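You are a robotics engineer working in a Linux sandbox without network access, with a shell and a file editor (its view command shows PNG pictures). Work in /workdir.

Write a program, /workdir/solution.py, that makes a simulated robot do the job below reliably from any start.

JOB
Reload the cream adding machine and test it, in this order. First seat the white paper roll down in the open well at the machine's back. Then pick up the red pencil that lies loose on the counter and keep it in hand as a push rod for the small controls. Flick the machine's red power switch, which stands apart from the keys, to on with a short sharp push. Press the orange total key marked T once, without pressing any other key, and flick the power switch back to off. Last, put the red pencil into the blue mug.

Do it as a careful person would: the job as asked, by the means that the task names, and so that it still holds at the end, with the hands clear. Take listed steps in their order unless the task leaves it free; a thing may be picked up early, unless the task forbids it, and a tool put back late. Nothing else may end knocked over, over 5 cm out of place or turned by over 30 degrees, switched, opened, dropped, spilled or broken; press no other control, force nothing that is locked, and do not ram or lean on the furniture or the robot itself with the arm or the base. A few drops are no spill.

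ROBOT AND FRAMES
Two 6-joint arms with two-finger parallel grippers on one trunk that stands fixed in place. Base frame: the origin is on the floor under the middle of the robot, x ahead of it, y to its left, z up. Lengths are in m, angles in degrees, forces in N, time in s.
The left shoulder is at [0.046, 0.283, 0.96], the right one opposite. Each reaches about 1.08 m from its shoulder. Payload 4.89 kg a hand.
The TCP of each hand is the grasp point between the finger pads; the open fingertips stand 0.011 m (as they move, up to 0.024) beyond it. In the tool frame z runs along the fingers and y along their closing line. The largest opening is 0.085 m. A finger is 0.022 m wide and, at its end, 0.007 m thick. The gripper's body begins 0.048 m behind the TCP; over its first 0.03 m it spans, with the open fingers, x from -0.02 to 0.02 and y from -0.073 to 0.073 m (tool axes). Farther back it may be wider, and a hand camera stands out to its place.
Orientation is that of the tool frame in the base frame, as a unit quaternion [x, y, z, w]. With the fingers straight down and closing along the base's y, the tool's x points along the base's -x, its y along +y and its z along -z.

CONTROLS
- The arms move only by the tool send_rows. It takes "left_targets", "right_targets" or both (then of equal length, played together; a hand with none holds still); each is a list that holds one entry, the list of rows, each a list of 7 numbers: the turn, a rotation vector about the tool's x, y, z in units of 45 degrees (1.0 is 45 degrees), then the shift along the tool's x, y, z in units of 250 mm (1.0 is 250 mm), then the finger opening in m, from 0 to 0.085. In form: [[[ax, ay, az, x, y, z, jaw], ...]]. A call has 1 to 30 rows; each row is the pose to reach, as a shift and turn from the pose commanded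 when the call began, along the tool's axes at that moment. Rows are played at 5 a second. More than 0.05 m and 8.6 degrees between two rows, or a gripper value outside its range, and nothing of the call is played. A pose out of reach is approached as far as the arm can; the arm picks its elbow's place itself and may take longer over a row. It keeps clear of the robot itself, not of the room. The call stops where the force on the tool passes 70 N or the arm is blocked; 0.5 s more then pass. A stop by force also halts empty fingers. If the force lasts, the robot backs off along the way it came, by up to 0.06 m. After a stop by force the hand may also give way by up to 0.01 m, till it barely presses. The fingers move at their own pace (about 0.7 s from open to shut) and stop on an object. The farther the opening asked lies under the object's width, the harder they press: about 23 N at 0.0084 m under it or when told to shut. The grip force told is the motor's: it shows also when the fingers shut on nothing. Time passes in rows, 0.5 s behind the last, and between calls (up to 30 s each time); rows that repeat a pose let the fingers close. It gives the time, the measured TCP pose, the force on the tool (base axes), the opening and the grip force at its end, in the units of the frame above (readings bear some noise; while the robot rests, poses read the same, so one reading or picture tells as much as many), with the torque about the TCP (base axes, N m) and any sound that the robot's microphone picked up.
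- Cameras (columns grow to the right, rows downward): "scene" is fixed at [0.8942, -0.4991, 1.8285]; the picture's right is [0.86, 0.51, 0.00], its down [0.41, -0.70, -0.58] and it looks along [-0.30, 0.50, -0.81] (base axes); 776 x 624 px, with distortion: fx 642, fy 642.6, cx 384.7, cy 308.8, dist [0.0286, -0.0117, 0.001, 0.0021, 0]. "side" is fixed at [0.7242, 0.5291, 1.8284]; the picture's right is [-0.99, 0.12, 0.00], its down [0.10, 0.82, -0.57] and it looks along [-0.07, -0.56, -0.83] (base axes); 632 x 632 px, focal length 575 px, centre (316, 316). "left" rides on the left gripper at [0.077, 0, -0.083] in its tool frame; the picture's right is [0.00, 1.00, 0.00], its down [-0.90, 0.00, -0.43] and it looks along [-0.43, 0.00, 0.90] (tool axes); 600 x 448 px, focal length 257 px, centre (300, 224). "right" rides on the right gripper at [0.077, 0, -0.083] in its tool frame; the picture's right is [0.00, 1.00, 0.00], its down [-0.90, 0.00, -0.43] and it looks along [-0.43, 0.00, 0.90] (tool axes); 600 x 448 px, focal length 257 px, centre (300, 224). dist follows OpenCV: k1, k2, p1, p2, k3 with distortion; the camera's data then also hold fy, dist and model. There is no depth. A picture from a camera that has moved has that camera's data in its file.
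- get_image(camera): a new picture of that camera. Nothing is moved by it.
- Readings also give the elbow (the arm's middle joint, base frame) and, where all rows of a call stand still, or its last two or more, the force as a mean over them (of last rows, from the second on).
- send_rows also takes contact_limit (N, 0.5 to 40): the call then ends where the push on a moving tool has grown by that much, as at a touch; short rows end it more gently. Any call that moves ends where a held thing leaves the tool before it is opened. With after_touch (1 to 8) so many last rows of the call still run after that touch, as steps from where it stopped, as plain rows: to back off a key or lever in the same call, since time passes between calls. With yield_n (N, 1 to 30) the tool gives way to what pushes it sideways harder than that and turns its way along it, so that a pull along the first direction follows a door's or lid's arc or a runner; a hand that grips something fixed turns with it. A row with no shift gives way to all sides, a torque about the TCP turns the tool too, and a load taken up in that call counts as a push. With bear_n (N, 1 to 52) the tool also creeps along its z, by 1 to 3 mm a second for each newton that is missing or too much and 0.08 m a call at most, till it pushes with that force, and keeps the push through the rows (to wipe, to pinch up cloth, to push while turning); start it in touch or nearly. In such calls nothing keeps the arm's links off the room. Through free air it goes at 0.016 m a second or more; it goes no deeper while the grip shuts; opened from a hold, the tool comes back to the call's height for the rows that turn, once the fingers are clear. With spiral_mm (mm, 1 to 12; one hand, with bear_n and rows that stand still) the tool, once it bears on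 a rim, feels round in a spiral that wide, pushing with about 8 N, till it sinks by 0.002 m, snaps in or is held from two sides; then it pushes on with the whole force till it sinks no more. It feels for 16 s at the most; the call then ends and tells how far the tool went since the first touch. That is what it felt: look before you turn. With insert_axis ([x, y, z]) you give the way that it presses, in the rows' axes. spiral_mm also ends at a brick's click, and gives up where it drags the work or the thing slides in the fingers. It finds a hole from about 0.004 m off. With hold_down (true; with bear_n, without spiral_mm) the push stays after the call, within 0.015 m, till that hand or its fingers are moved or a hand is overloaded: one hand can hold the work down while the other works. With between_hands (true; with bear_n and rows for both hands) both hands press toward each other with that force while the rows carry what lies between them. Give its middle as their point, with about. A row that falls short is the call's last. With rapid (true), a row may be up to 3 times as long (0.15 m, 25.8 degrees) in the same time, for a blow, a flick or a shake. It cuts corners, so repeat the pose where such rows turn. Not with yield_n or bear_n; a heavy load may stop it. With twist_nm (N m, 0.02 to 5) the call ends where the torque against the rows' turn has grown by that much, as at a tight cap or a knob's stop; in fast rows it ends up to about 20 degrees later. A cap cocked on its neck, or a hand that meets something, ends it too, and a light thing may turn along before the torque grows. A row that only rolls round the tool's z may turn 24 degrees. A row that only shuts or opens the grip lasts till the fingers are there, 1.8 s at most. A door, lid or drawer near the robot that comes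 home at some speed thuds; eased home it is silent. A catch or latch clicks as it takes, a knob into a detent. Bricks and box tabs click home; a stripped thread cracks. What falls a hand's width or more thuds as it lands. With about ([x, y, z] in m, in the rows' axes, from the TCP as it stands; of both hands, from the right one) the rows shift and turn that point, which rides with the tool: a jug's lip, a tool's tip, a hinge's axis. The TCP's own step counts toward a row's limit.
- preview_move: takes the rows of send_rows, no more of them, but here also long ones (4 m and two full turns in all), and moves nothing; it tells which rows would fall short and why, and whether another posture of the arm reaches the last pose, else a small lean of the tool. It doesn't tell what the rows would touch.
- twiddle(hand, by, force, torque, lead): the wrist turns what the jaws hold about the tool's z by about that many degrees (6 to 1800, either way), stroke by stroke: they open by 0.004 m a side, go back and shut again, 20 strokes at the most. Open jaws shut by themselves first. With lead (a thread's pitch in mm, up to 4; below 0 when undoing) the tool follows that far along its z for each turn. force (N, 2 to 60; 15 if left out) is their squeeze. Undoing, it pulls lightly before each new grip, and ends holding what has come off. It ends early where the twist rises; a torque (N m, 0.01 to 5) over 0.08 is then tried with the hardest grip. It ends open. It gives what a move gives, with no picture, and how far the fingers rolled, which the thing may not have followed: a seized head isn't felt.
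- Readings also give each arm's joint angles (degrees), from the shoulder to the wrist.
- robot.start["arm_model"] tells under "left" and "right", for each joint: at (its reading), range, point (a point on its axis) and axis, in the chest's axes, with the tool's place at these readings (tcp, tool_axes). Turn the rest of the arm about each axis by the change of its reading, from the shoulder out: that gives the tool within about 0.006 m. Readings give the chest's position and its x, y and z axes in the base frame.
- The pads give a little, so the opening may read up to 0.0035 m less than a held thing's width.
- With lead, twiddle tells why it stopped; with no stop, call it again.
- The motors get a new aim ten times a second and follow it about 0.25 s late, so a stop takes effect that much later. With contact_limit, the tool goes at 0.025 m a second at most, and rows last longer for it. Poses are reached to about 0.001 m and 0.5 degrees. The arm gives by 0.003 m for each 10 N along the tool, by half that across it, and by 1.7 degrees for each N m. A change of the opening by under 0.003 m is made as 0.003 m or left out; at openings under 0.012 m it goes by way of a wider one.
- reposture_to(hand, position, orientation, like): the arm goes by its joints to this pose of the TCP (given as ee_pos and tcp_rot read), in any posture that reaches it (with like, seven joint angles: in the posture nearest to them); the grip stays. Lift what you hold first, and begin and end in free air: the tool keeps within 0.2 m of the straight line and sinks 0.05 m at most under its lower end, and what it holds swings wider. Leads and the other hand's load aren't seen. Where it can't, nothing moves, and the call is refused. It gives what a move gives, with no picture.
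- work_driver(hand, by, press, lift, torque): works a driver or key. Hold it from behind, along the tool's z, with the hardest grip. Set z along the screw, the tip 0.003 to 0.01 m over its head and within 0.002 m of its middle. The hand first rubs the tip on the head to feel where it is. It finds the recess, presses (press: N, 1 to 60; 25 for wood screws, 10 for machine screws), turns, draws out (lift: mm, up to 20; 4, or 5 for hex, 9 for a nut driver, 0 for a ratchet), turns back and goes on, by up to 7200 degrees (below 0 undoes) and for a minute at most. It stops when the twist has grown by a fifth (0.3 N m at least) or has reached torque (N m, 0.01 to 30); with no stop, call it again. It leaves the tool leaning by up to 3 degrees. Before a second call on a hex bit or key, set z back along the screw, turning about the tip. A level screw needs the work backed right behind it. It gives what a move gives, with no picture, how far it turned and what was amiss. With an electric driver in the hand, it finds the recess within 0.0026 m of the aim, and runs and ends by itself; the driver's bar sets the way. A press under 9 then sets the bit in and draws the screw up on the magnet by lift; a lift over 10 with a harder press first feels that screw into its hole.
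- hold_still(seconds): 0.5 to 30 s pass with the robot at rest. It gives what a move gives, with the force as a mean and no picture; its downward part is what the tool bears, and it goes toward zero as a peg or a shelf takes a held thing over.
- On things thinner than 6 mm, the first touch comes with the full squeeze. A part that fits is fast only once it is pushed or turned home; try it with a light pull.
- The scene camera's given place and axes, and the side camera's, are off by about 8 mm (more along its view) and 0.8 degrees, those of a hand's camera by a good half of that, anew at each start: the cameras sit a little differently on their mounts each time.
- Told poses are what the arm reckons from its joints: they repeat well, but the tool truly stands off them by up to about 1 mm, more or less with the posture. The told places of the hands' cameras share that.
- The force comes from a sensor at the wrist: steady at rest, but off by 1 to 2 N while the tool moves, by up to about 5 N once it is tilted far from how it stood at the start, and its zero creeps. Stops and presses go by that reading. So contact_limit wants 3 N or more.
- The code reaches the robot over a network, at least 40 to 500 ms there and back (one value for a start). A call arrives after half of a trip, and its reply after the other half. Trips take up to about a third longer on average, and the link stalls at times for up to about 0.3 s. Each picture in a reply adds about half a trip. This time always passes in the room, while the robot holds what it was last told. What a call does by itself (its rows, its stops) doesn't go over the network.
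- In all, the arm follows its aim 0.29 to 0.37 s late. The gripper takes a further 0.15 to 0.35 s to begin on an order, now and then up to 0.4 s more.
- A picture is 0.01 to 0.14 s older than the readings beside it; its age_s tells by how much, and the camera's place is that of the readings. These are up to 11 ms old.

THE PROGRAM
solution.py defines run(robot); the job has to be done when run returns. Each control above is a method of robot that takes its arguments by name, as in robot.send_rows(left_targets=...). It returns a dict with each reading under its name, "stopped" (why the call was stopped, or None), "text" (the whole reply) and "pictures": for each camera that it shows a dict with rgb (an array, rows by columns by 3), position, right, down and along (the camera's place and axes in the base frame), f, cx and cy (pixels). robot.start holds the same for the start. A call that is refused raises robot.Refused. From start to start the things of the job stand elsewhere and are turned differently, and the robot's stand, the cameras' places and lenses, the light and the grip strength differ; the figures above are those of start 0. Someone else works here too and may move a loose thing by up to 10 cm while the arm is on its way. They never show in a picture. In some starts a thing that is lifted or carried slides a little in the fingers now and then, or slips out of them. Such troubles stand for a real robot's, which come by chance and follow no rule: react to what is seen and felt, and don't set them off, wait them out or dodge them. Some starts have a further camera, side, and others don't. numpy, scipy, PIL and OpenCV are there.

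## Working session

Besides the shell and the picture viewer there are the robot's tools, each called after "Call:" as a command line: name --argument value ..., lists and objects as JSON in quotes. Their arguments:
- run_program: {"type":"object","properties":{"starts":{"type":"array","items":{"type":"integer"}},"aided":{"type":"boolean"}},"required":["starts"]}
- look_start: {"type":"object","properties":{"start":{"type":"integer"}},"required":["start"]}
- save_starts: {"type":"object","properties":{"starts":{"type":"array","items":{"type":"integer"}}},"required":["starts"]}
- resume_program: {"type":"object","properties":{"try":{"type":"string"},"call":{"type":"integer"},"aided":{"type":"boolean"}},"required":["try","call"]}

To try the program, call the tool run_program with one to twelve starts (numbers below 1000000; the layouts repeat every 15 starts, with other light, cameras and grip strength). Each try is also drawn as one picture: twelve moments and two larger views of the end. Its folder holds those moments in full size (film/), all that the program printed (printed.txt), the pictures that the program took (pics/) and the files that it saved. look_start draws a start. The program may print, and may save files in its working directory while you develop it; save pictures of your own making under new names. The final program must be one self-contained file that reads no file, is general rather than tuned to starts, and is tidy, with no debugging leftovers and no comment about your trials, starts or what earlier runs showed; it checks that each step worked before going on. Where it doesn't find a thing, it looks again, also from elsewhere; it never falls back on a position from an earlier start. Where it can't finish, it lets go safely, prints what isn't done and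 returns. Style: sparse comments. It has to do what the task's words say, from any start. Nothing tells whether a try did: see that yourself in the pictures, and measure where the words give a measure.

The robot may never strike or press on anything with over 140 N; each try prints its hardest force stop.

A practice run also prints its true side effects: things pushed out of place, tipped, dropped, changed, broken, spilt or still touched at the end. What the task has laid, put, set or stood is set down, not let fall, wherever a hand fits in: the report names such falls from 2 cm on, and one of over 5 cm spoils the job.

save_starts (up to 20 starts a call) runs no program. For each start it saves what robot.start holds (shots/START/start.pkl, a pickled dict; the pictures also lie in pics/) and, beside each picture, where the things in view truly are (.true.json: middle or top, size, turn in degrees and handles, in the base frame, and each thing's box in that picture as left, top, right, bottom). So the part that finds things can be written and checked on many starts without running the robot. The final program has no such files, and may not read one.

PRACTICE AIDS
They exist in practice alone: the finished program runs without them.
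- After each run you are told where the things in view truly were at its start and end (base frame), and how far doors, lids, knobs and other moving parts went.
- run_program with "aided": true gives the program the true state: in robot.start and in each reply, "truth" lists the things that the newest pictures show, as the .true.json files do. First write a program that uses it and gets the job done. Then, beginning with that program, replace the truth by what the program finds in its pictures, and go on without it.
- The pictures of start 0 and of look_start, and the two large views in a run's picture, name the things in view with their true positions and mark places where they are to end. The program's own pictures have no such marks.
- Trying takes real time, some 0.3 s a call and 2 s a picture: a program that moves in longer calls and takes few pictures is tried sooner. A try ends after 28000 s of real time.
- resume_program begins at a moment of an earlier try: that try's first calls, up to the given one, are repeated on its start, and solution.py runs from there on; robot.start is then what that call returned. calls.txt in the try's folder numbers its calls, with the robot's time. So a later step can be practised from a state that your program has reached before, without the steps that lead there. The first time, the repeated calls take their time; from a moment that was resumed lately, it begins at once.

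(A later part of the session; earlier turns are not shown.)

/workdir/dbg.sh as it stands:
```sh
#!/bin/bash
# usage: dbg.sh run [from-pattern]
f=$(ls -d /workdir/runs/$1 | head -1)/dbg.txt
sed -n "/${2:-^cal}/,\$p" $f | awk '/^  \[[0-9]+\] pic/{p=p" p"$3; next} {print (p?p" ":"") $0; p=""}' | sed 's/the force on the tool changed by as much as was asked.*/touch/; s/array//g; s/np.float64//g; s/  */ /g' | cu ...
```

Call:
run_program --starts '[2,4,8,9,11,14]' --aided true

```text
start 2: the program ran to its end; ended at 412 s after 240 calls; force stops 0; side effects: none; picture: runs/020_start2/film.png
truly, at the start (base frame, m): paper roll middle [0.736, 0.337, 0.909], turned -52.0 degrees; adding machine roll well top [1.008, 0.12, 0.896], turned -90.0 degrees; pencil middle [0.689, -0.005, 0.883], turned 79.0 degrees; adding machine switch middle [0.87, 0.064, 0.921], slid to 0.0 (shut 0.0, open 0.012); adding machine total key middle [0.792, 0.096, 0.917], slid to -0.0 (shut 0.0, open 0.003); mug middle [0.693, -0.222, 0.927], turned -85.0 degrees
truly, at the end (base frame, m): paper roll middle [1.008, 0.118, 0.924], turned -62.0 degrees; adding machine roll well top [1.008, 0.12, 0.896], turned -90.0 degrees; pencil middle [0.711, -0.196, 0.961], turned 35.0 degrees; adding machine switch middle [0.87, 0.064, 0.921], slid to 0.0 (shut 0.0, open 0.012); adding machine total key middle [0.792, 0.096, 0.917], slid to -0.0 (shut 0.0, open 0.003); mug middle [0.693, -0.222, 0.927], turned -85.0 degrees; luggage tag pouch middle [0.73, -0.41, 0.88], turned -90.0 degrees
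truly, parts that move: adding machine switch slides from 0 (shut) to 12 (open) mm: 0 at the start, 0 to 12 on the way, 0 at the end; adding machine total key slides from 0 (shut) to 3 (open) mm: -0 at the start, -0 to 3 on the way, -0 at the end; adding machine three key slides from 0 (shut) to 3 (open) mm: -0 at the start, -0 to -0 on the way, -0 at the end; adding machine two key slides from 0 (shut) to 3 (open) mm: -0 at the start, -0 to -0 on the way, -0 at the end; adding machine six key slides from 0 (shut) to 3 (open) mm: -0 at the start, -0 to -0 on the way, -0 at the end; adding machine zero key slides from 0 (shut) to 3 (open) mm: -0 at the start, -0 to -0 on the way, -0 at the end; adding machine five key slides from 0 (shut) to 3 (open) mm: -0 at the start, -0 to -0 on the way, -0 at the end; adding machine plus key slides from 0 (shut) to 3 (open) mm: -0 at the start, -0 to -0 on the way, -0 at the end
INJECT right [0.803 0.096 1.001] [ 0.84 -0.01 -0.54]
The pencil is out of the fingers; looking for it again.
The job is done.

start 4: the program ran to its end; ended at 315 s after 200 calls; force stops 0; side effects: none; picture: runs/020_start4/film.png
truly, at the start (base frame, m): paper roll middle [0.75, 0.35, 0.909], turned 0.0 degrees; adding machine roll well top [1.008, 0.12, 0.896], turned -90.0 degrees; pencil middle [0.801, -0.007, 0.883], turned -14.0 degrees; adding machine switch middle [0.87, 0.064, 0.921], slid to 0.0 (shut 0.0, open 0.012); adding machine total key middle [0.792, 0.096, 0.917], slid to -0.0 (shut 0.0, open 0.003); mug middle [0.695, -0.126, 0.927], turned -96.0 degrees; luggage tag pouch middle [0.73, -0.41, 0.88], turned -90.0 degrees
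truly, at the end (base frame, m): paper roll middle [1.007, 0.12, 0.924], turned -9.0 degrees; adding machine roll well top [1.008, 0.12, 0.896], turned -90.0 degrees; pencil middle [0.71, -0.091, 0.961], turned 66.0 degrees; adding machine switch middle [0.87, 0.064, 0.921], slid to 0.0 (shut 0.0, open 0.012); adding machine total key middle [0.792, 0.096, 0.917], slid to -0.0 (shut 0.0, open 0.003); mug middle [0.695, -0.126, 0.927], turned -97.0 degrees; luggage tag pouch middle [0.73, -0.41, 0.88], turned -90.0 degrees; recipe card middle [0.715, -0.59, 0.88], turned -90.0 degrees
truly, parts that move: adding machine switch slides from 0 (shut) to 12 (open) mm: 0 at the start, 0 to 12 on the way, 0 at the end; adding machine total key slides from 0 (shut) to 3 (open) mm: -0 at the start, -0 to 3 on the way, -0 at the end; adding machine six key slides from 0 (shut) to 3 (open) mm: -0 at the start, -0 to -0 on the way, -0 at the end; adding machine five key slides from 0 (shut) to 3 (open) mm: -0 at the start, -0 to -0 on the way, -0 at the end; adding machine three key slides from 0 (shut) to 3 (open) mm: -0 at the start, -0 to -0 on the way, -0 at the end; adding machine nine key slides from 0 (shut) to 3 (open) mm: -0 at the start, -0 to -0 on the way, -0 at the end; adding machine two key slides from 0 (shut) to 3 (open) mm: -0 at the start, -0 to -0 on the way, -0 at the end; adding machine eight key slides from 0 (shut) to 3 (open) mm: -0 at the start, -0 to -0 on the way, -0 at the end
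INJECT right [ 0.716 -0.102  1.001] [ 0.79  0.55 -0.28]
Trying again: the right hand fell short of [ 0.72 -0.1   0.99].
The job is done.

start 8: the program ran to its end; ended at 562 s after 301 calls; force stops 0; side effects: none; picture: runs/020_start8/film.png
truly, at the start (base frame, m): paper roll middle [0.75, 0.35, 0.909], turned 0.0 degrees; adding machine roll well top [1.008, 0.12, 0.896], turned -90.0 degrees; pencil middle [0.764, -0.051, 0.883], turned -20.0 degrees; adding machine switch middle [0.87, 0.064, 0.921], slid to 0.0 (shut 0.0, open 0.012); adding machine total key middle [0.792, 0.096, 0.917], slid to -0.0 (shut 0.0, open 0.003); mug middle [0.696, -0.263, 0.927], turned -81.0 degrees
truly, at the end (base frame, m): paper roll middle [1.008, 0.12, 0.924], turned -9.0 degrees; adding machine roll well top [1.008, 0.12, 0.896], turned -90.0 degrees; pencil middle [0.712, -0.236, 0.961], turned -143.0 degrees; adding machine switch middle [0.87, 0.064, 0.921], slid to 0.0 (shut 0.0, open 0.012); adding machine total key middle [0.792, 0.096, 0.917], slid to -0.0 (shut 0.0, open 0.003); mug middle [0.696, -0.263, 0.927], turned -81.0 degrees; luggage tag pouch middle [0.73, -0.41, 0.88], turned -90.0 degrees
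truly, parts that move: adding machine switch slides from 0 (shut) to 12 (open) mm: 0 at the start, 0 to 12 on the way, 0 at the end; adding machine total key slides from 0 (shut) to 3 (open) mm: -0 at the start, -0 to 3 on the way, -0 at the end; adding machine three key slides from 0 (shut) to 3 (open) mm: -0 at the start, -0 to -0 on the way, -0 at the end; adding machine two key slides from 0 (shut) to 3 (open) mm: -0 at the start, -0 to -0 on the way, -0 at the end; adding machine six key slides from 0 (shut) to 3 (open) mm: -0 at the start, -0 to -0 on the way, -0 at the end; adding machine five key slides from 0 (shut) to 3 (open) mm: -0 at the start, -0 to -0 on the way, -0 at the end; adding machine zero key slides from 0 (shut) to 3 (open) mm: -0 at the start, -0 to -0 on the way, -0 at the end; adding machine plus key slides from 0 (shut) to 3 (open) mm: -0 at the start, -0 to -0 on the way, -0 at the end
INJECT right [0.804 0.098 1.011] [ 0.8  -0.01 -0.6 ]
The pencil is out of the fingers; looking for it again.
The job is done.

start 9: the program ran to its end; ended at 377 s after 240 calls; force stops 0; side effects: none; picture: runs/020_start9/film.png
truly, at the start (base frame, m): paper roll middle [0.743, 0.408, 0.909], turned 168.0 degrees; adding machine roll well top [1.008, 0.12, 0.896], turned -90.0 degrees; pencil middle [0.736, 0.022, 0.883], turned -83.0 degrees; adding machine switch middle [0.87, 0.064, 0.921], slid to 0.0 (shut 0.0, open 0.012); adding machine total key middle [0.792, 0.096, 0.917], slid to -0.0 (shut 0.0, open 0.003); mug middle [0.7, -0.291, 0.927], turned -132.0 degrees
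truly, at the end (base frame, m): paper roll middle [1.008, 0.119, 0.924], turned 159.0 degrees; adding machine roll well top [1.008, 0.12, 0.896], turned -90.0 degrees; pencil middle [0.731, -0.269, 0.961], turned -146.0 degrees; adding machine switch middle [0.87, 0.064, 0.921], slid to 0.0 (shut 0.0, open 0.012); adding machine total key middle [0.792, 0.096, 0.917], slid to -0.0 (shut 0.0, open 0.003); mug middle [0.7, -0.291, 0.927], turned -132.0 degrees
truly, parts that move: adding machine switch slides from 0 (shut) to 12 (open) mm: 0 at the start, 0 to 12 on the way, 0 at the end; adding machine total key slides from 0 (shut) to 3 (open) mm: -0 at the start, -0 to 3 on the way, -0 at the end; adding machine three key slides from 0 (shut) to 3 (open) mm: -0 at the start, -0 to -0 on the way, -0 at the end; adding machine six key slides from 0 (shut) to 3 (open) mm: -0 at the start, -0 to -0 on the way, -0 at the end; adding machine two key slides from 0 (shut) to 3 (open) mm: -0 at the start, -0 to -0 on the way, -0 at the end; adding machine five key slides from 0 (shut) to 3 (open) mm: -0 at the start, -0 to -0 on the way, -0 at the end; adding machine zero key slides from 0 (shut) to 3 (open) mm: -0 at the start, -0 to -0 on the way, -0 at the end; adding machine plus key slides from 0 (shut) to 3 (open) mm: -0 at the start, -0 to -0 on the way, -0 at the end
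INJECT right [0.802 0.098 0.981] [ 0.84 -0.01 -0.54]
The pencil is out of the fingers; looking for it again.
The job is done.

start 11: the program ran to its end; ended at 641 s after 395 calls; force stops 0; side effects: none; picture: runs/020_start11/film.png
truly, at the start (base frame, m): paper roll middle [0.75, 0.35, 0.909], turned 0.0 degrees; adding machine roll well top [1.008, 0.12, 0.896], turned -90.0 degrees; pencil middle [0.826, -0.014, 0.883], turned -7.0 degrees; adding machine switch middle [0.87, 0.064, 0.921], slid to 0.0 (shut 0.0, open 0.012); adding machine total key middle [0.792, 0.096, 0.917], slid to -0.0 (shut 0.0, open 0.003); mug middle [0.698, -0.291, 0.927], turned 91.0 degrees
truly, at the end (base frame, m): paper roll middle [1.008, 0.12, 0.924], turned -20.0 degrees; adding machine roll well top [1.008, 0.12, 0.896], turned -90.0 degrees; pencil middle [0.716, -0.3, 0.961], turned -143.0 degrees; adding machine switch middle [0.87, 0.064, 0.921], slid to 0.0 (shut 0.0, open 0.012); adding machine total key middle [0.792, 0.096, 0.917], slid to -0.0 (shut 0.0, open 0.003); mug middle [0.698, -0.291, 0.927], turned 91.0 degrees; luggage tag pouch middle [0.73, -0.41, 0.88], turned -90.0 degrees
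truly, parts that move: adding machine switch slides from 0 (shut) to 12 (open) mm: 0 at the start, 0 to 12 on the way, 0 at the end; adding machine total key slides from 0 (shut) to 3 (open) mm: -0 at the start, -0 to 2.8 on the way, -0 at the end; adding machine three key slides from 0 (shut) to 3 (open) mm: -0 at the start, -0 to -0 on the way, -0 at the end; adding machine two key slides from 0 (shut) to 3 (open) mm: -0 at the start, -0 to -0 on the way, -0 at the end; adding machine six key slides from 0 (shut) to 3 (open) mm: -0 at the start, -0 to -0 on the way, -0 at the end; adding machine five key slides from 0 (shut) to 3 (open) mm: -0 at the start, -0 to -0 on the way, -0 at the end; adding machine plus key slides from 0 (shut) to 3 (open) mm: -0 at the start, -0 to -0 on the way, -0 at the end; adding machine zero key slides from 0 (shut) to 3 (open) mm: -0 at the start, -0 to -0 on the way, -0 at the end
INJECT right [0.887 0.05  0.973] [ 0.75 -0.   -0.66]
The pencil is out of the fingers; looking for it again.
Trying again: the left hand was stopped: stopped in row 3 (right hand): the held thing left the tool; the commanded pose is now the measured one.
The job is done.

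start 14: the program ran to its end; ended at 1393 s after 933 calls; force stops 0; side effects: none; picture: runs/020_start14/film.png
truly, at the start (base frame, m): paper roll middle [0.738, 0.359, 0.909], turned -9.0 degrees; adding machine roll well top [1.008, 0.12, 0.896], turned -90.0 degrees; pencil middle [0.877, -0.052, 0.883], turned -174.0 degrees; adding machine switch middle [0.87, 0.064, 0.921], slid to 0.0 (shut 0.0, open 0.012); adding machine total key middle [0.792, 0.096, 0.917], slid to -0.0 (shut 0.0, open 0.003); mug middle [0.705, -0.26, 0.927], turned 133.0 degrees
truly, at the end (base frame, m): paper roll middle [1.009, 0.121, 0.924], turned -17.0 degrees; adding machine roll well top [1.008, 0.12, 0.896], turned -90.0 degrees; pencil middle [0.961, -0.079, 0.883], turned -175.0 degrees; adding machine switch middle [0.87, 0.064, 0.921], slid to 0.0 (shut 0.0, open 0.012); adding machine total key middle [0.792, 0.096, 0.917], slid to -0.0 (shut 0.0, open 0.003); mug middle [0.705, -0.26, 0.927], turned 133.0 degrees; luggage tag pouch middle [0.73, -0.41, 0.88], turned -90.0 degrees
truly, parts that move: adding machine switch slides from 0 (shut) to 12 (open) mm: 0 at the start, 0 to 0 on the way, 0 at the end; adding machine total key slides from 0 (shut) to 3 (open) mm: -0 at the start, -0 to -0 on the way, -0 at the end; adding machine three key slides from 0 (shut) to 3 (open) mm: -0 at the start, -0 to -0 on the way, -0 at the end; adding machine two key slides from 0 (shut) to 3 (open) mm: -0 at the start, -0 to -0 on the way, -0 at the end; adding machine six key slides from 0 (shut) to 3 (open) mm: -0 at the start, -0 to -0 on the way, -0 at the end; adding machine five key slides from 0 (shut) to 3 (open) mm: -0 at the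 start, -0 to -0 on the way, -0 at the end; adding machine zero key slides from 0 (shut) to 3 (open) mm: -0 at the start, -0 to -0 on the way, -0 at the end; adding machine plus key slides from 0 (shut) to 3 (open) mm: -0 at the start, -0 to -0 on the way, -0 at the end
Trying again: the pencil can't be picked up.
Trying again: the pencil can't be picked up.
Trying again: the pencil can't be picked up.
Stopped: the pencil can't be picked up. Not done: switch on, press the total key, switch off, put the pencil into the mug.
```

```bash
cd /workdir; ./dbg.sh 020_start14 "== switch on" 150 | head -42 | sed -E 's/stopped in row//; s/None//'
```

```text
== switch on
 p21 switch -0.0157
 p22 p23 spot mug 0.85 [ 0.7151 -0.2842 0.9767]
 p24 p25 p26 p27 pencil [ 0.649 -0.1088 1.6449 0.868 -0.1062 0.9736] [ 2.3889 51.0554] 0.7061
pencil [ 0.8054 -0.0587 0.8827 0.9511 -0.0437 0.8834] [0.1212 0.1924] 0.1464
grasp 1.7 left 1 [ 0.8272 -0.0565 0.9067] [ 0.104 0.0107 -0.9945]
settle [1.4 0.5 2.1] 0.2562
 p28 offset False
 p29 p30 p31 p32 p33 pencil [ 0.7747 -0.0565 1.143 0.7024 -0.041 1.221 ] [26.843 1.8385] 0.1075
pencil [ 0.8872 -0.0846 0.8899 1.0317 -0.0718 0.8873] [0.4683 0.2765] 0.1451
grasp 6.9 right 1 [ 0.923 -0.0817 0.9073] [ 0.2071 0.0186 -0.9781]
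 p34 offset [ 0.0271 -0.3004 0. ]
 [109 t=204.1]  5 (right hand): touch
 p35 p36 p37 p38 p39 pencil [ 0.7776 -0.0393 1.1954 0.7814 -0.071 1.1534] [ 3.8099 24.1321] 0.0528
pencil [ 0.8889 -0.0847 0.8854 1.0342 -0.0718 0.8851] [0.1558 0.0858] 0.1459
grasp 10.9 right 1 [ 0.9236 -0.0817 0.9073] [ 0.2071 0.0185 -0.9781]
 p40 offset [ 0.0361 -0.4033 0. ]
 [132 t=237.5]  6 (right hand): touch
 p41 p42 p43 p44 p45 pencil [ 0.7814 -0.0412 1.1916 0.7843 -0.0714 1.1527] [ 3.1045 23.391 ] 0.0492
pencil [ 0.8886 -0.0849 0.8857 1.0341 -0.072 0.8847] [0.1003 0.0924] 0.1461
grasp 11.0 right 1 [ 0.9489 -0.0795 0.9077] [ 0.3406 0.0306 -0.9397]
 p46 offset [ 0.0014 -0.0161 0. ]
 [156 t=271.3]  7 (right hand): touch
 p47 p48 p49 p50 p51 pencil [ 0.7797 -0.0416 1.1912 0.7823 -0.0716 1.1526] [ 3.4109 23.2712] 0.0489
pencil [ 0.8888 -0.0849 0.8854 1.0344 -0.0719 0.8845] [0.0196 0.2051] 0.1462
grasp 12.9 right 1 [ 0.9233 -0.0818 0.9073] [ 0.2071 0.0186 -0.9781]
 p52 offset [ 0.0055 -0.0612 0. ]
 [179 t=307.0]  5 (right hand): touch
 p53 p54 p55 p56 p57 pencil [ 0.7792 -0.0385 1.1962 0.7843 -0.071 1.1515] [ 3.0582 24.597 ] 0.0555
pencil [ 0.8891 -0.0848 0.8845 1.0355 -0.0718 0.8838] [0.2113 0.1714] 0.147
grasp 12.6 right 1 [ 0.9489 -0.0792 0.9077] [ 0.3407 0.0304 -0.9397]
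 p58 offset [ 0.0361 -0.4045 0. ]
 [204 t=342.6]  8 (right hand): touch
 p59 p60 p61 p62 p63 pencil [ 0.7787 -0.041 1.1921 0.7823 -0.0713 1.152 ] [ 3.2321 23.4413] 0.0505
pencil [ 0.8893 -0.0848 0.8837 1.0363 -0.0716 0.8827] [0.2464 0.2149] 0.1476
grasp 14.9 right 1 [ 0.923 -0.0814 0.9073] [ 0.2071 0.0186 -0.9781]
 p64 offset [ 0.0543 -0.6055 0. ]
 [227 t=377.5]  5 (right hand): touch
 p65 p66 p67 p68 p69 pencil [ 0.7803 -0.0405 1.1925 0.7807 -0.0701 1.1568] [ 4.1092 23.1249] 0.0463
pencil [ 0.889 -0.0849 0.8847 1.0353 -0.072 0.8839] [0.2267 0.1882] 0.1468
grasp 14.2 right 1 [ 0.9489 -0.0794 0.9077] [ 0.3407 0.0305 -0.9397]
 p70 offset [ 0.0357 -0.3984 0. ]
```

```bash
cd /workdir; ls; wc -l src/*; cat src/build.sh; cat src/a_head.py; cat src/d_arm.py
```

```text
__pycache__
dbg.sh
dev
pics
runs
shots
solution.py
src
src_v13
start0
summ.py
   73 src/a_head.py
  264 src/b_view.py
    5 src/build.sh
   79 src/c_view2.py
  190 src/d_arm.py
  827 src/e_job.py
    3 src/fault.sh
   23 src/y_fault.py
   31 src/z_debug.py
 1495 total
#!/bin/bash
cd /workdir/src
if [ "$1" = final ]; then cat a_head.py b_view.py c_view2.py d_arm.py e_job.py | grep -v '#D$' > ../solution.py
else cat a_head.py b_view.py c_view2.py d_arm.py e_job.py z_debug.py > ../solution.py; fi
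python3 -m py_compile ../solution.py && wc -l ../solution.py
"""Reload the adding machine, test it with the pencil as a push rod, and put the pencil in the mug."""
from collections import namedtuple
from itertools import product

import cv2
import numpy as np
from scipy.optimize import least_squares
from scipy.spatial.transform import Rotation as Rot

EYE = np.eye(3)
UP = EYE[2]

# The machine's frame: origin on the top of the T key, x toward the well, z up.
KEYS = [("T", 0, 0), ("+", .026, 0), ("-", .052, 0), ("C", .078, 0), ("0", 0, .058)] + [
    (str(1 + 3 * i + j), .026 * (i + 1), .084 - .026 * j) for i in range(3) for j in range(3)]
KEY_XY = np.array([k[1:] for k in KEYS])
PRINT_XY = KEY_XY + 1e-4 * np.array([[19, 10, 39, 3, 3, -3, 1, 2, 2, 2, 0, 16, 4, 7],
                                     [-3, -4, -4, 3, -1, -4, -3, -8, -9, -2, 1, -4, -1, -5]]).T
PAINT = {"T": (205, 105, 45), "+": (60, 85, 130), "-": (60, 85, 130), "C": (165, 42, 42)}
PAD_MIDDLE = np.array([0.039, 0.034, 0.0])
COUNTER_Z = -0.040
BODY, HUMP_Z = (-0.022, 0.258, -0.061, 0.109), 0.026
BLOCKS = [(BODY, -0.006), ((-0.012, 0.09, -0.012, 0.096), 0.001), ((0.07, 0.086, -0.052, -0.024), 0.008),
          ((0.1, *BODY[1:]), 0.008), ((0.12, 0.178, *BODY[2:]), HUMP_Z)]
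WELL, WELL_RIM = np.array([0.216, 0.024, -0.024]), 0.006
SWITCH, SWITCH_HALF, SWITCH_THROW, SWITCH_BLUR = np.array([0.078, -0.032, 0.008]), 0.006, 0.012, 0.0006

ROLL_R, ROLL_H, CORE_R = 0.0295, 0.057, 0.0139
PENCIL_R, PAINT_L, BARE_L = 0.0037, 0.146, (0.017, 0.012)  # unpainted: eraser, point
PENCIL_L = PAINT_L + sum(BARE_L)
MUG_R, MUG_H = 0.039, 0.095

FINGERTIP, WRIST_R = 0.024, 0.058
LEVER, GRIP_DEPTH = 0.052, 0.012  # the pencil's working grip: length that stands out, place along the fingers


def unit(v):
    v = np.asarray(v, float)
    return v / np.linalg.norm(v)


def rot(axis, angle):
    x, y, z = axis
    k = np.array([[0, -z, y], [z, 0, -x], [-y, x, 0]])
    return EYE + np.sin(angle) * k + (1 - np.cos(angle)) * (k @ k)


def tool(yaw=0.0, tilt=0.0, roll=0.0):
    """Fingers down, leaned by tilt toward the heading yaw, then rolled about the fingers (degrees)."""
    y, t, r = np.radians([yaw, tilt, roll])
    return rot(UP, y) @ rot((0, 1, 0), np.pi - t) @ rot(UP, r)


def heading(yaw):
    return rot(UP, np.radians(yaw))[:, 0]


def bearing(v):
    return np.degrees(np.arctan2(v[1], v[0]))


def angle_between(A, B):
    return np.degrees(Rot.from_matrix(A.T @ B).magnitude())


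def level(p, z):
    return np.array([p[0], p[1], z])


def ring(radius, n):
    a = np.arange(n) * 2 * np.pi / n
    return radius * np.c_[np.cos(a), np.sin(a), np.zeros(n)]



# ---------------------------------------------------------------- moving

class Unfinished(Exception):
    """A step can't be completed."""


class Blocked(Unfinished):
    """A move is out of reach or was stopped."""


class Lost(Exception):
    """The held thing has left the fingers."""


class Chain:
    """An arm's kinematics."""

    def __init__(self, model, chest, axes):
        A = np.array(axes, float).T
        self.used = [i for i, (low, high) in enumerate(model["range"]) if high > low]
        self.q0 = np.radians(model["at"])[self.used]
        self.low, self.high = np.radians(np.array(model["range"])[self.used].T)
        self.margin = np.radians([3, 3, 12, 3, 3, 3])
        self.points = np.array(model["point"])[self.used] @ A.T + chest
        self.axes = [unit(A @ model["axis"][i]) for i in self.used]
        self.p0 = A @ model["tcp"] + chest
        self.R0 = Rot.from_matrix(A @ np.array(model["tool_axes"]).T).as_matrix()

    def forward(self, q):
        R, t, points, axes = EYE, np.zeros(3), [], []
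        for c, a, turn in zip(self.points, self.axes, q - self.q0):
            points.append(R @ c + t)
            axes.append(R @ a)
            Q = rot(a, turn)
            R, t = R @ Q, t + R @ (c - Q @ c)
        return R @ self.p0 + t, R @ self.R0, np.array(points), np.array(axes)

    def wrist(self, q):
        """Centres of balls of WRIST_R that enclose the end of the forearm and the wrist's housings."""
        _, _, points, axes = self.forward(q)
        return np.array([points[3] + t * axes[3] for t in (-0.09, -0.045, 0, 0.045)]
                        + [points[4] + t * axes[4] for t in (-0.03, 0.03)]
                        + [points[3] + t * (points[2] - points[3]) for t in (0.15, 0.3)])

    def solve(self, p, R, q=None):
        """Joint angles for a pose, going on from q, or else in the first posture and with a margin; or None."""
        free = q is None
        q = np.array(self.q0 if free else q)
        if free:
            q[-1] += (self.R0.T @ R)[2, 2] * np.arctan2(*(self.R0.T @ R)[1::-1, 0])
        for _ in range(60):
            p1, R1, points, axes = self.forward(q)
            error = np.r_[p - p1, 0.3 * Rot.from_matrix(R @ R1.T).as_rotvec()]
            if np.linalg.norm(error) < 2e-4:
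                if free:
                    q[-1] = (q[-1] + np.pi) % (2 * np.pi) - np.pi
                return q if np.all(np.minimum(q - self.low, self.high - q) > free * self.margin) else None
            J = np.vstack([np.cross(axes, p1 - points).T, 0.3 * axes.T])
            dq = np.linalg.solve(J.T @ J + 1e-4 * np.eye(6), J.T @ error)
            q += dq * min(1.0, 0.4 / np.abs(dq).max())
            q[2] = max(q[2], self.low[2] + 0.05)
        return None


def hull(opening):
    """Points on the outline of a gripper and its camera, in tool axes."""
    h = opening / 2
    slices = [(FINGERTIP - 7.2 * h * h, 0.011, h + 0.008), (0.0, 0.011, h + 0.016), (-0.02, 0.018, h + 0.031),
              (-0.04, 0.02, 0.05 + 0.4 * h), (-0.062, 0.02, 0.062 + 0.3 * h), (-0.1, 0.036, 0.045), (-0.16, 0.036, 0.036)]
    body = [(i * x, j * y, z) for z, x, y in slices for i in (-1, 0, 1) for j in (-1, 0, 1) if i or j]
    return np.array(body + [(x, y, z) for x, z in ((0.068, -0.095), (0.092, -0.083), (0.102, -0.104))
                            for y in (-0.015, 0.015)])


class Arm:
    def __init__(self, robot, name):
        start = robot.start
        self.robot, self.name = robot, name
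        self.chain = Chain(start["arm_model"][name], np.array(start["chest position"]), start["chest axes"])
        self.jaw, self.holding, self.clicks = 0.085, None, 0
        self.read(start)
        self.mount = np.zeros(6)
        self.eye = self.R.T @ (np.array(start["pictures"][name]["position"]) - self.p)
        self.rest = np.array([0.48, 0.42 if name == "left" else -0.42, self.p[2]])

    def read(self, reply):
        n = self.name
        self.p, self.R = np.array(reply[n + "_ee_pos"]), Rot.from_quat(reply[n + "_tcp_rot"]).as_matrix()
        self.q = np.radians(reply[n + "_joint angles"])[self.chain.used]
        self.force, self.width = np.array(reply[n + "_contact_force"]), reply[n + "_gripper_width"]
        self.clicks += sum(line.count("click") for line in reply["text"].splitlines() if line.startswith("heard"))
        if self.holding and self.width < self.jaw + 0.002:
            lost, self.holding = self.holding, None
            raise Lost(lost)
        return reply

    def look(self):
        return View(self.robot.get_image(camera=self.name)["pictures"][self.name], self.mount)

    def send(self, steps, **options):
        """Plays (shift in base axes, turn in tool axes) steps, all from the present pose."""
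        rows = [[*map(float, np.r_[np.divide(turn, np.pi / 4), self.R.T @ shift / 0.25]), self.jaw]
                for shift, turn in steps]
        return self.read(self.robot.send_rows(**{self.name + "_targets": [rows]}, **options))

    def nudge(self, shifts, **options):
        return self.send([(np.array(s, float), np.zeros(3)) for s in shifts], **options)

    def grip(self, jaw):
        self.jaw, self.holding = jaw, None
        self.nudge([(0, 0, 0)] * 5)

    def reaches(self, p, R):
        return self.chain.solve(p, R) is not None

    def route(self, p, R, step):
        """Poses that lead to (p, R) within the joints' ranges, in a straight line where that works; or None."""
        goal = self.chain.solve(p, R)
        if goal is None:
            return None
        turn = Rot.from_matrix(self.R.T @ R).as_rotvec()

        def straight(s):
            return self.p + s * (p - self.p), self.R @ Rot.from_rotvec(s * turn).as_matrix()

        def by_joints(s):
            return self.chain.forward(self.q + s * (goal - self.q))[:2]

        def mixed(s):
            return straight(s)[0], by_joints(s)[1]

        for way in (straight, mixed, by_joints):
            fine = [way(s) for s in np.linspace(0, 1, 21)]
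            pace = max(max(np.linalg.norm(b[0] - a[0]) / step, angle_between(a[1], b[1]) / 7.0)
                       for a, b in zip(fine, fine[1:]))
            n = max(1, int(np.ceil(20 * pace)))
            path, q = [way(i / n) for i in range(1, n)] + [(p, R)], self.q
            for pose in path:
                q = self.chain.solve(*pose, q) if q is not None else None
            sag = min(p[2], self.p[2]) - min(pose[0][2] for pose in path)
            if q is not None and np.abs(q - goal).max() < 0.1 and sag < 0.02:
                return path
        return None

    def move(self, p, R=None, step=0.04, guard=None):
        """Goes to a pose. With guard (N) it may end at a touch, and tells whether it did."""
        p, R = np.array(p, float), self.R if R is None else R
        path = self.route(p, R, step)
        if path is None:
            raise Blocked(f"the {self.name} hand can't reach {p.round(2)}")
        options = {"contact_limit": guard} if guard else {}
        path += path[-1:] * (len(path) > 1 and step > 0.015)
        for i in range(0, len(path), 22):
            steps = [(x - self.p, Rot.from_matrix(self.R.T @ X).as_rotvec()) for x, X in path[i:i + 22]]
            stopped = self.send(steps, **options)["stopped"]
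            if stopped and guard:
                return True
            if stopped:
                raise Blocked(f"the {self.name} hand was stopped: {stopped}")
        if np.linalg.norm(self.p - p) > 0.0025 or angle_between(self.R, R) > 1:
            dbg("settle", (self.p - p) * 1e3, angle_between(self.R, R))  #D
            self.nudge([(0, 0, 0)] * 2)
        if np.linalg.norm(self.p - p) > 0.007 or angle_between(self.R, R) > 3:
            raise Blocked(f"the {self.name} hand fell short of {p.round(2)}")
        return False

    def above(self, p, R, height):
        """The highest point over p, up to height, that the hand reaches."""
        return next((level(p, z) for z in np.arange(height, p[2] + 0.01, -0.02) if self.reaches(level(p, z), R)), p)

    def travel(self, p, R, height, step=0.04):
        """Goes to a pose by way of a clear height."""
        up, over = self.above(self.p, self.R, height), self.above(p, R, height)
        if up[2] > self.p[2]:
            self.move(up, step=step)
        if over[2] > p[2]:
            self.move(over, R, step)
        self.move(p, R, step)

    def viewpoint(self, target, yaw, slant, distance, roll=0):
        """A reachable pose that shows target clear of the fingers, looking toward yaw at about that slant."""
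        for more in (0, 8, 16, 24, 32):
            for turn in (0, 15, -15, 30, -30):
                R = tool(yaw + turn, slant + more + (17 if roll else -17), roll)
                p = target - distance * tool(yaw + turn, slant + more)[:, 2] - R @ self.eye
                if self.reaches(p, R):
                    return p, R
        raise Blocked(f"the {self.name} hand can't look at {target.round(2)}")
```

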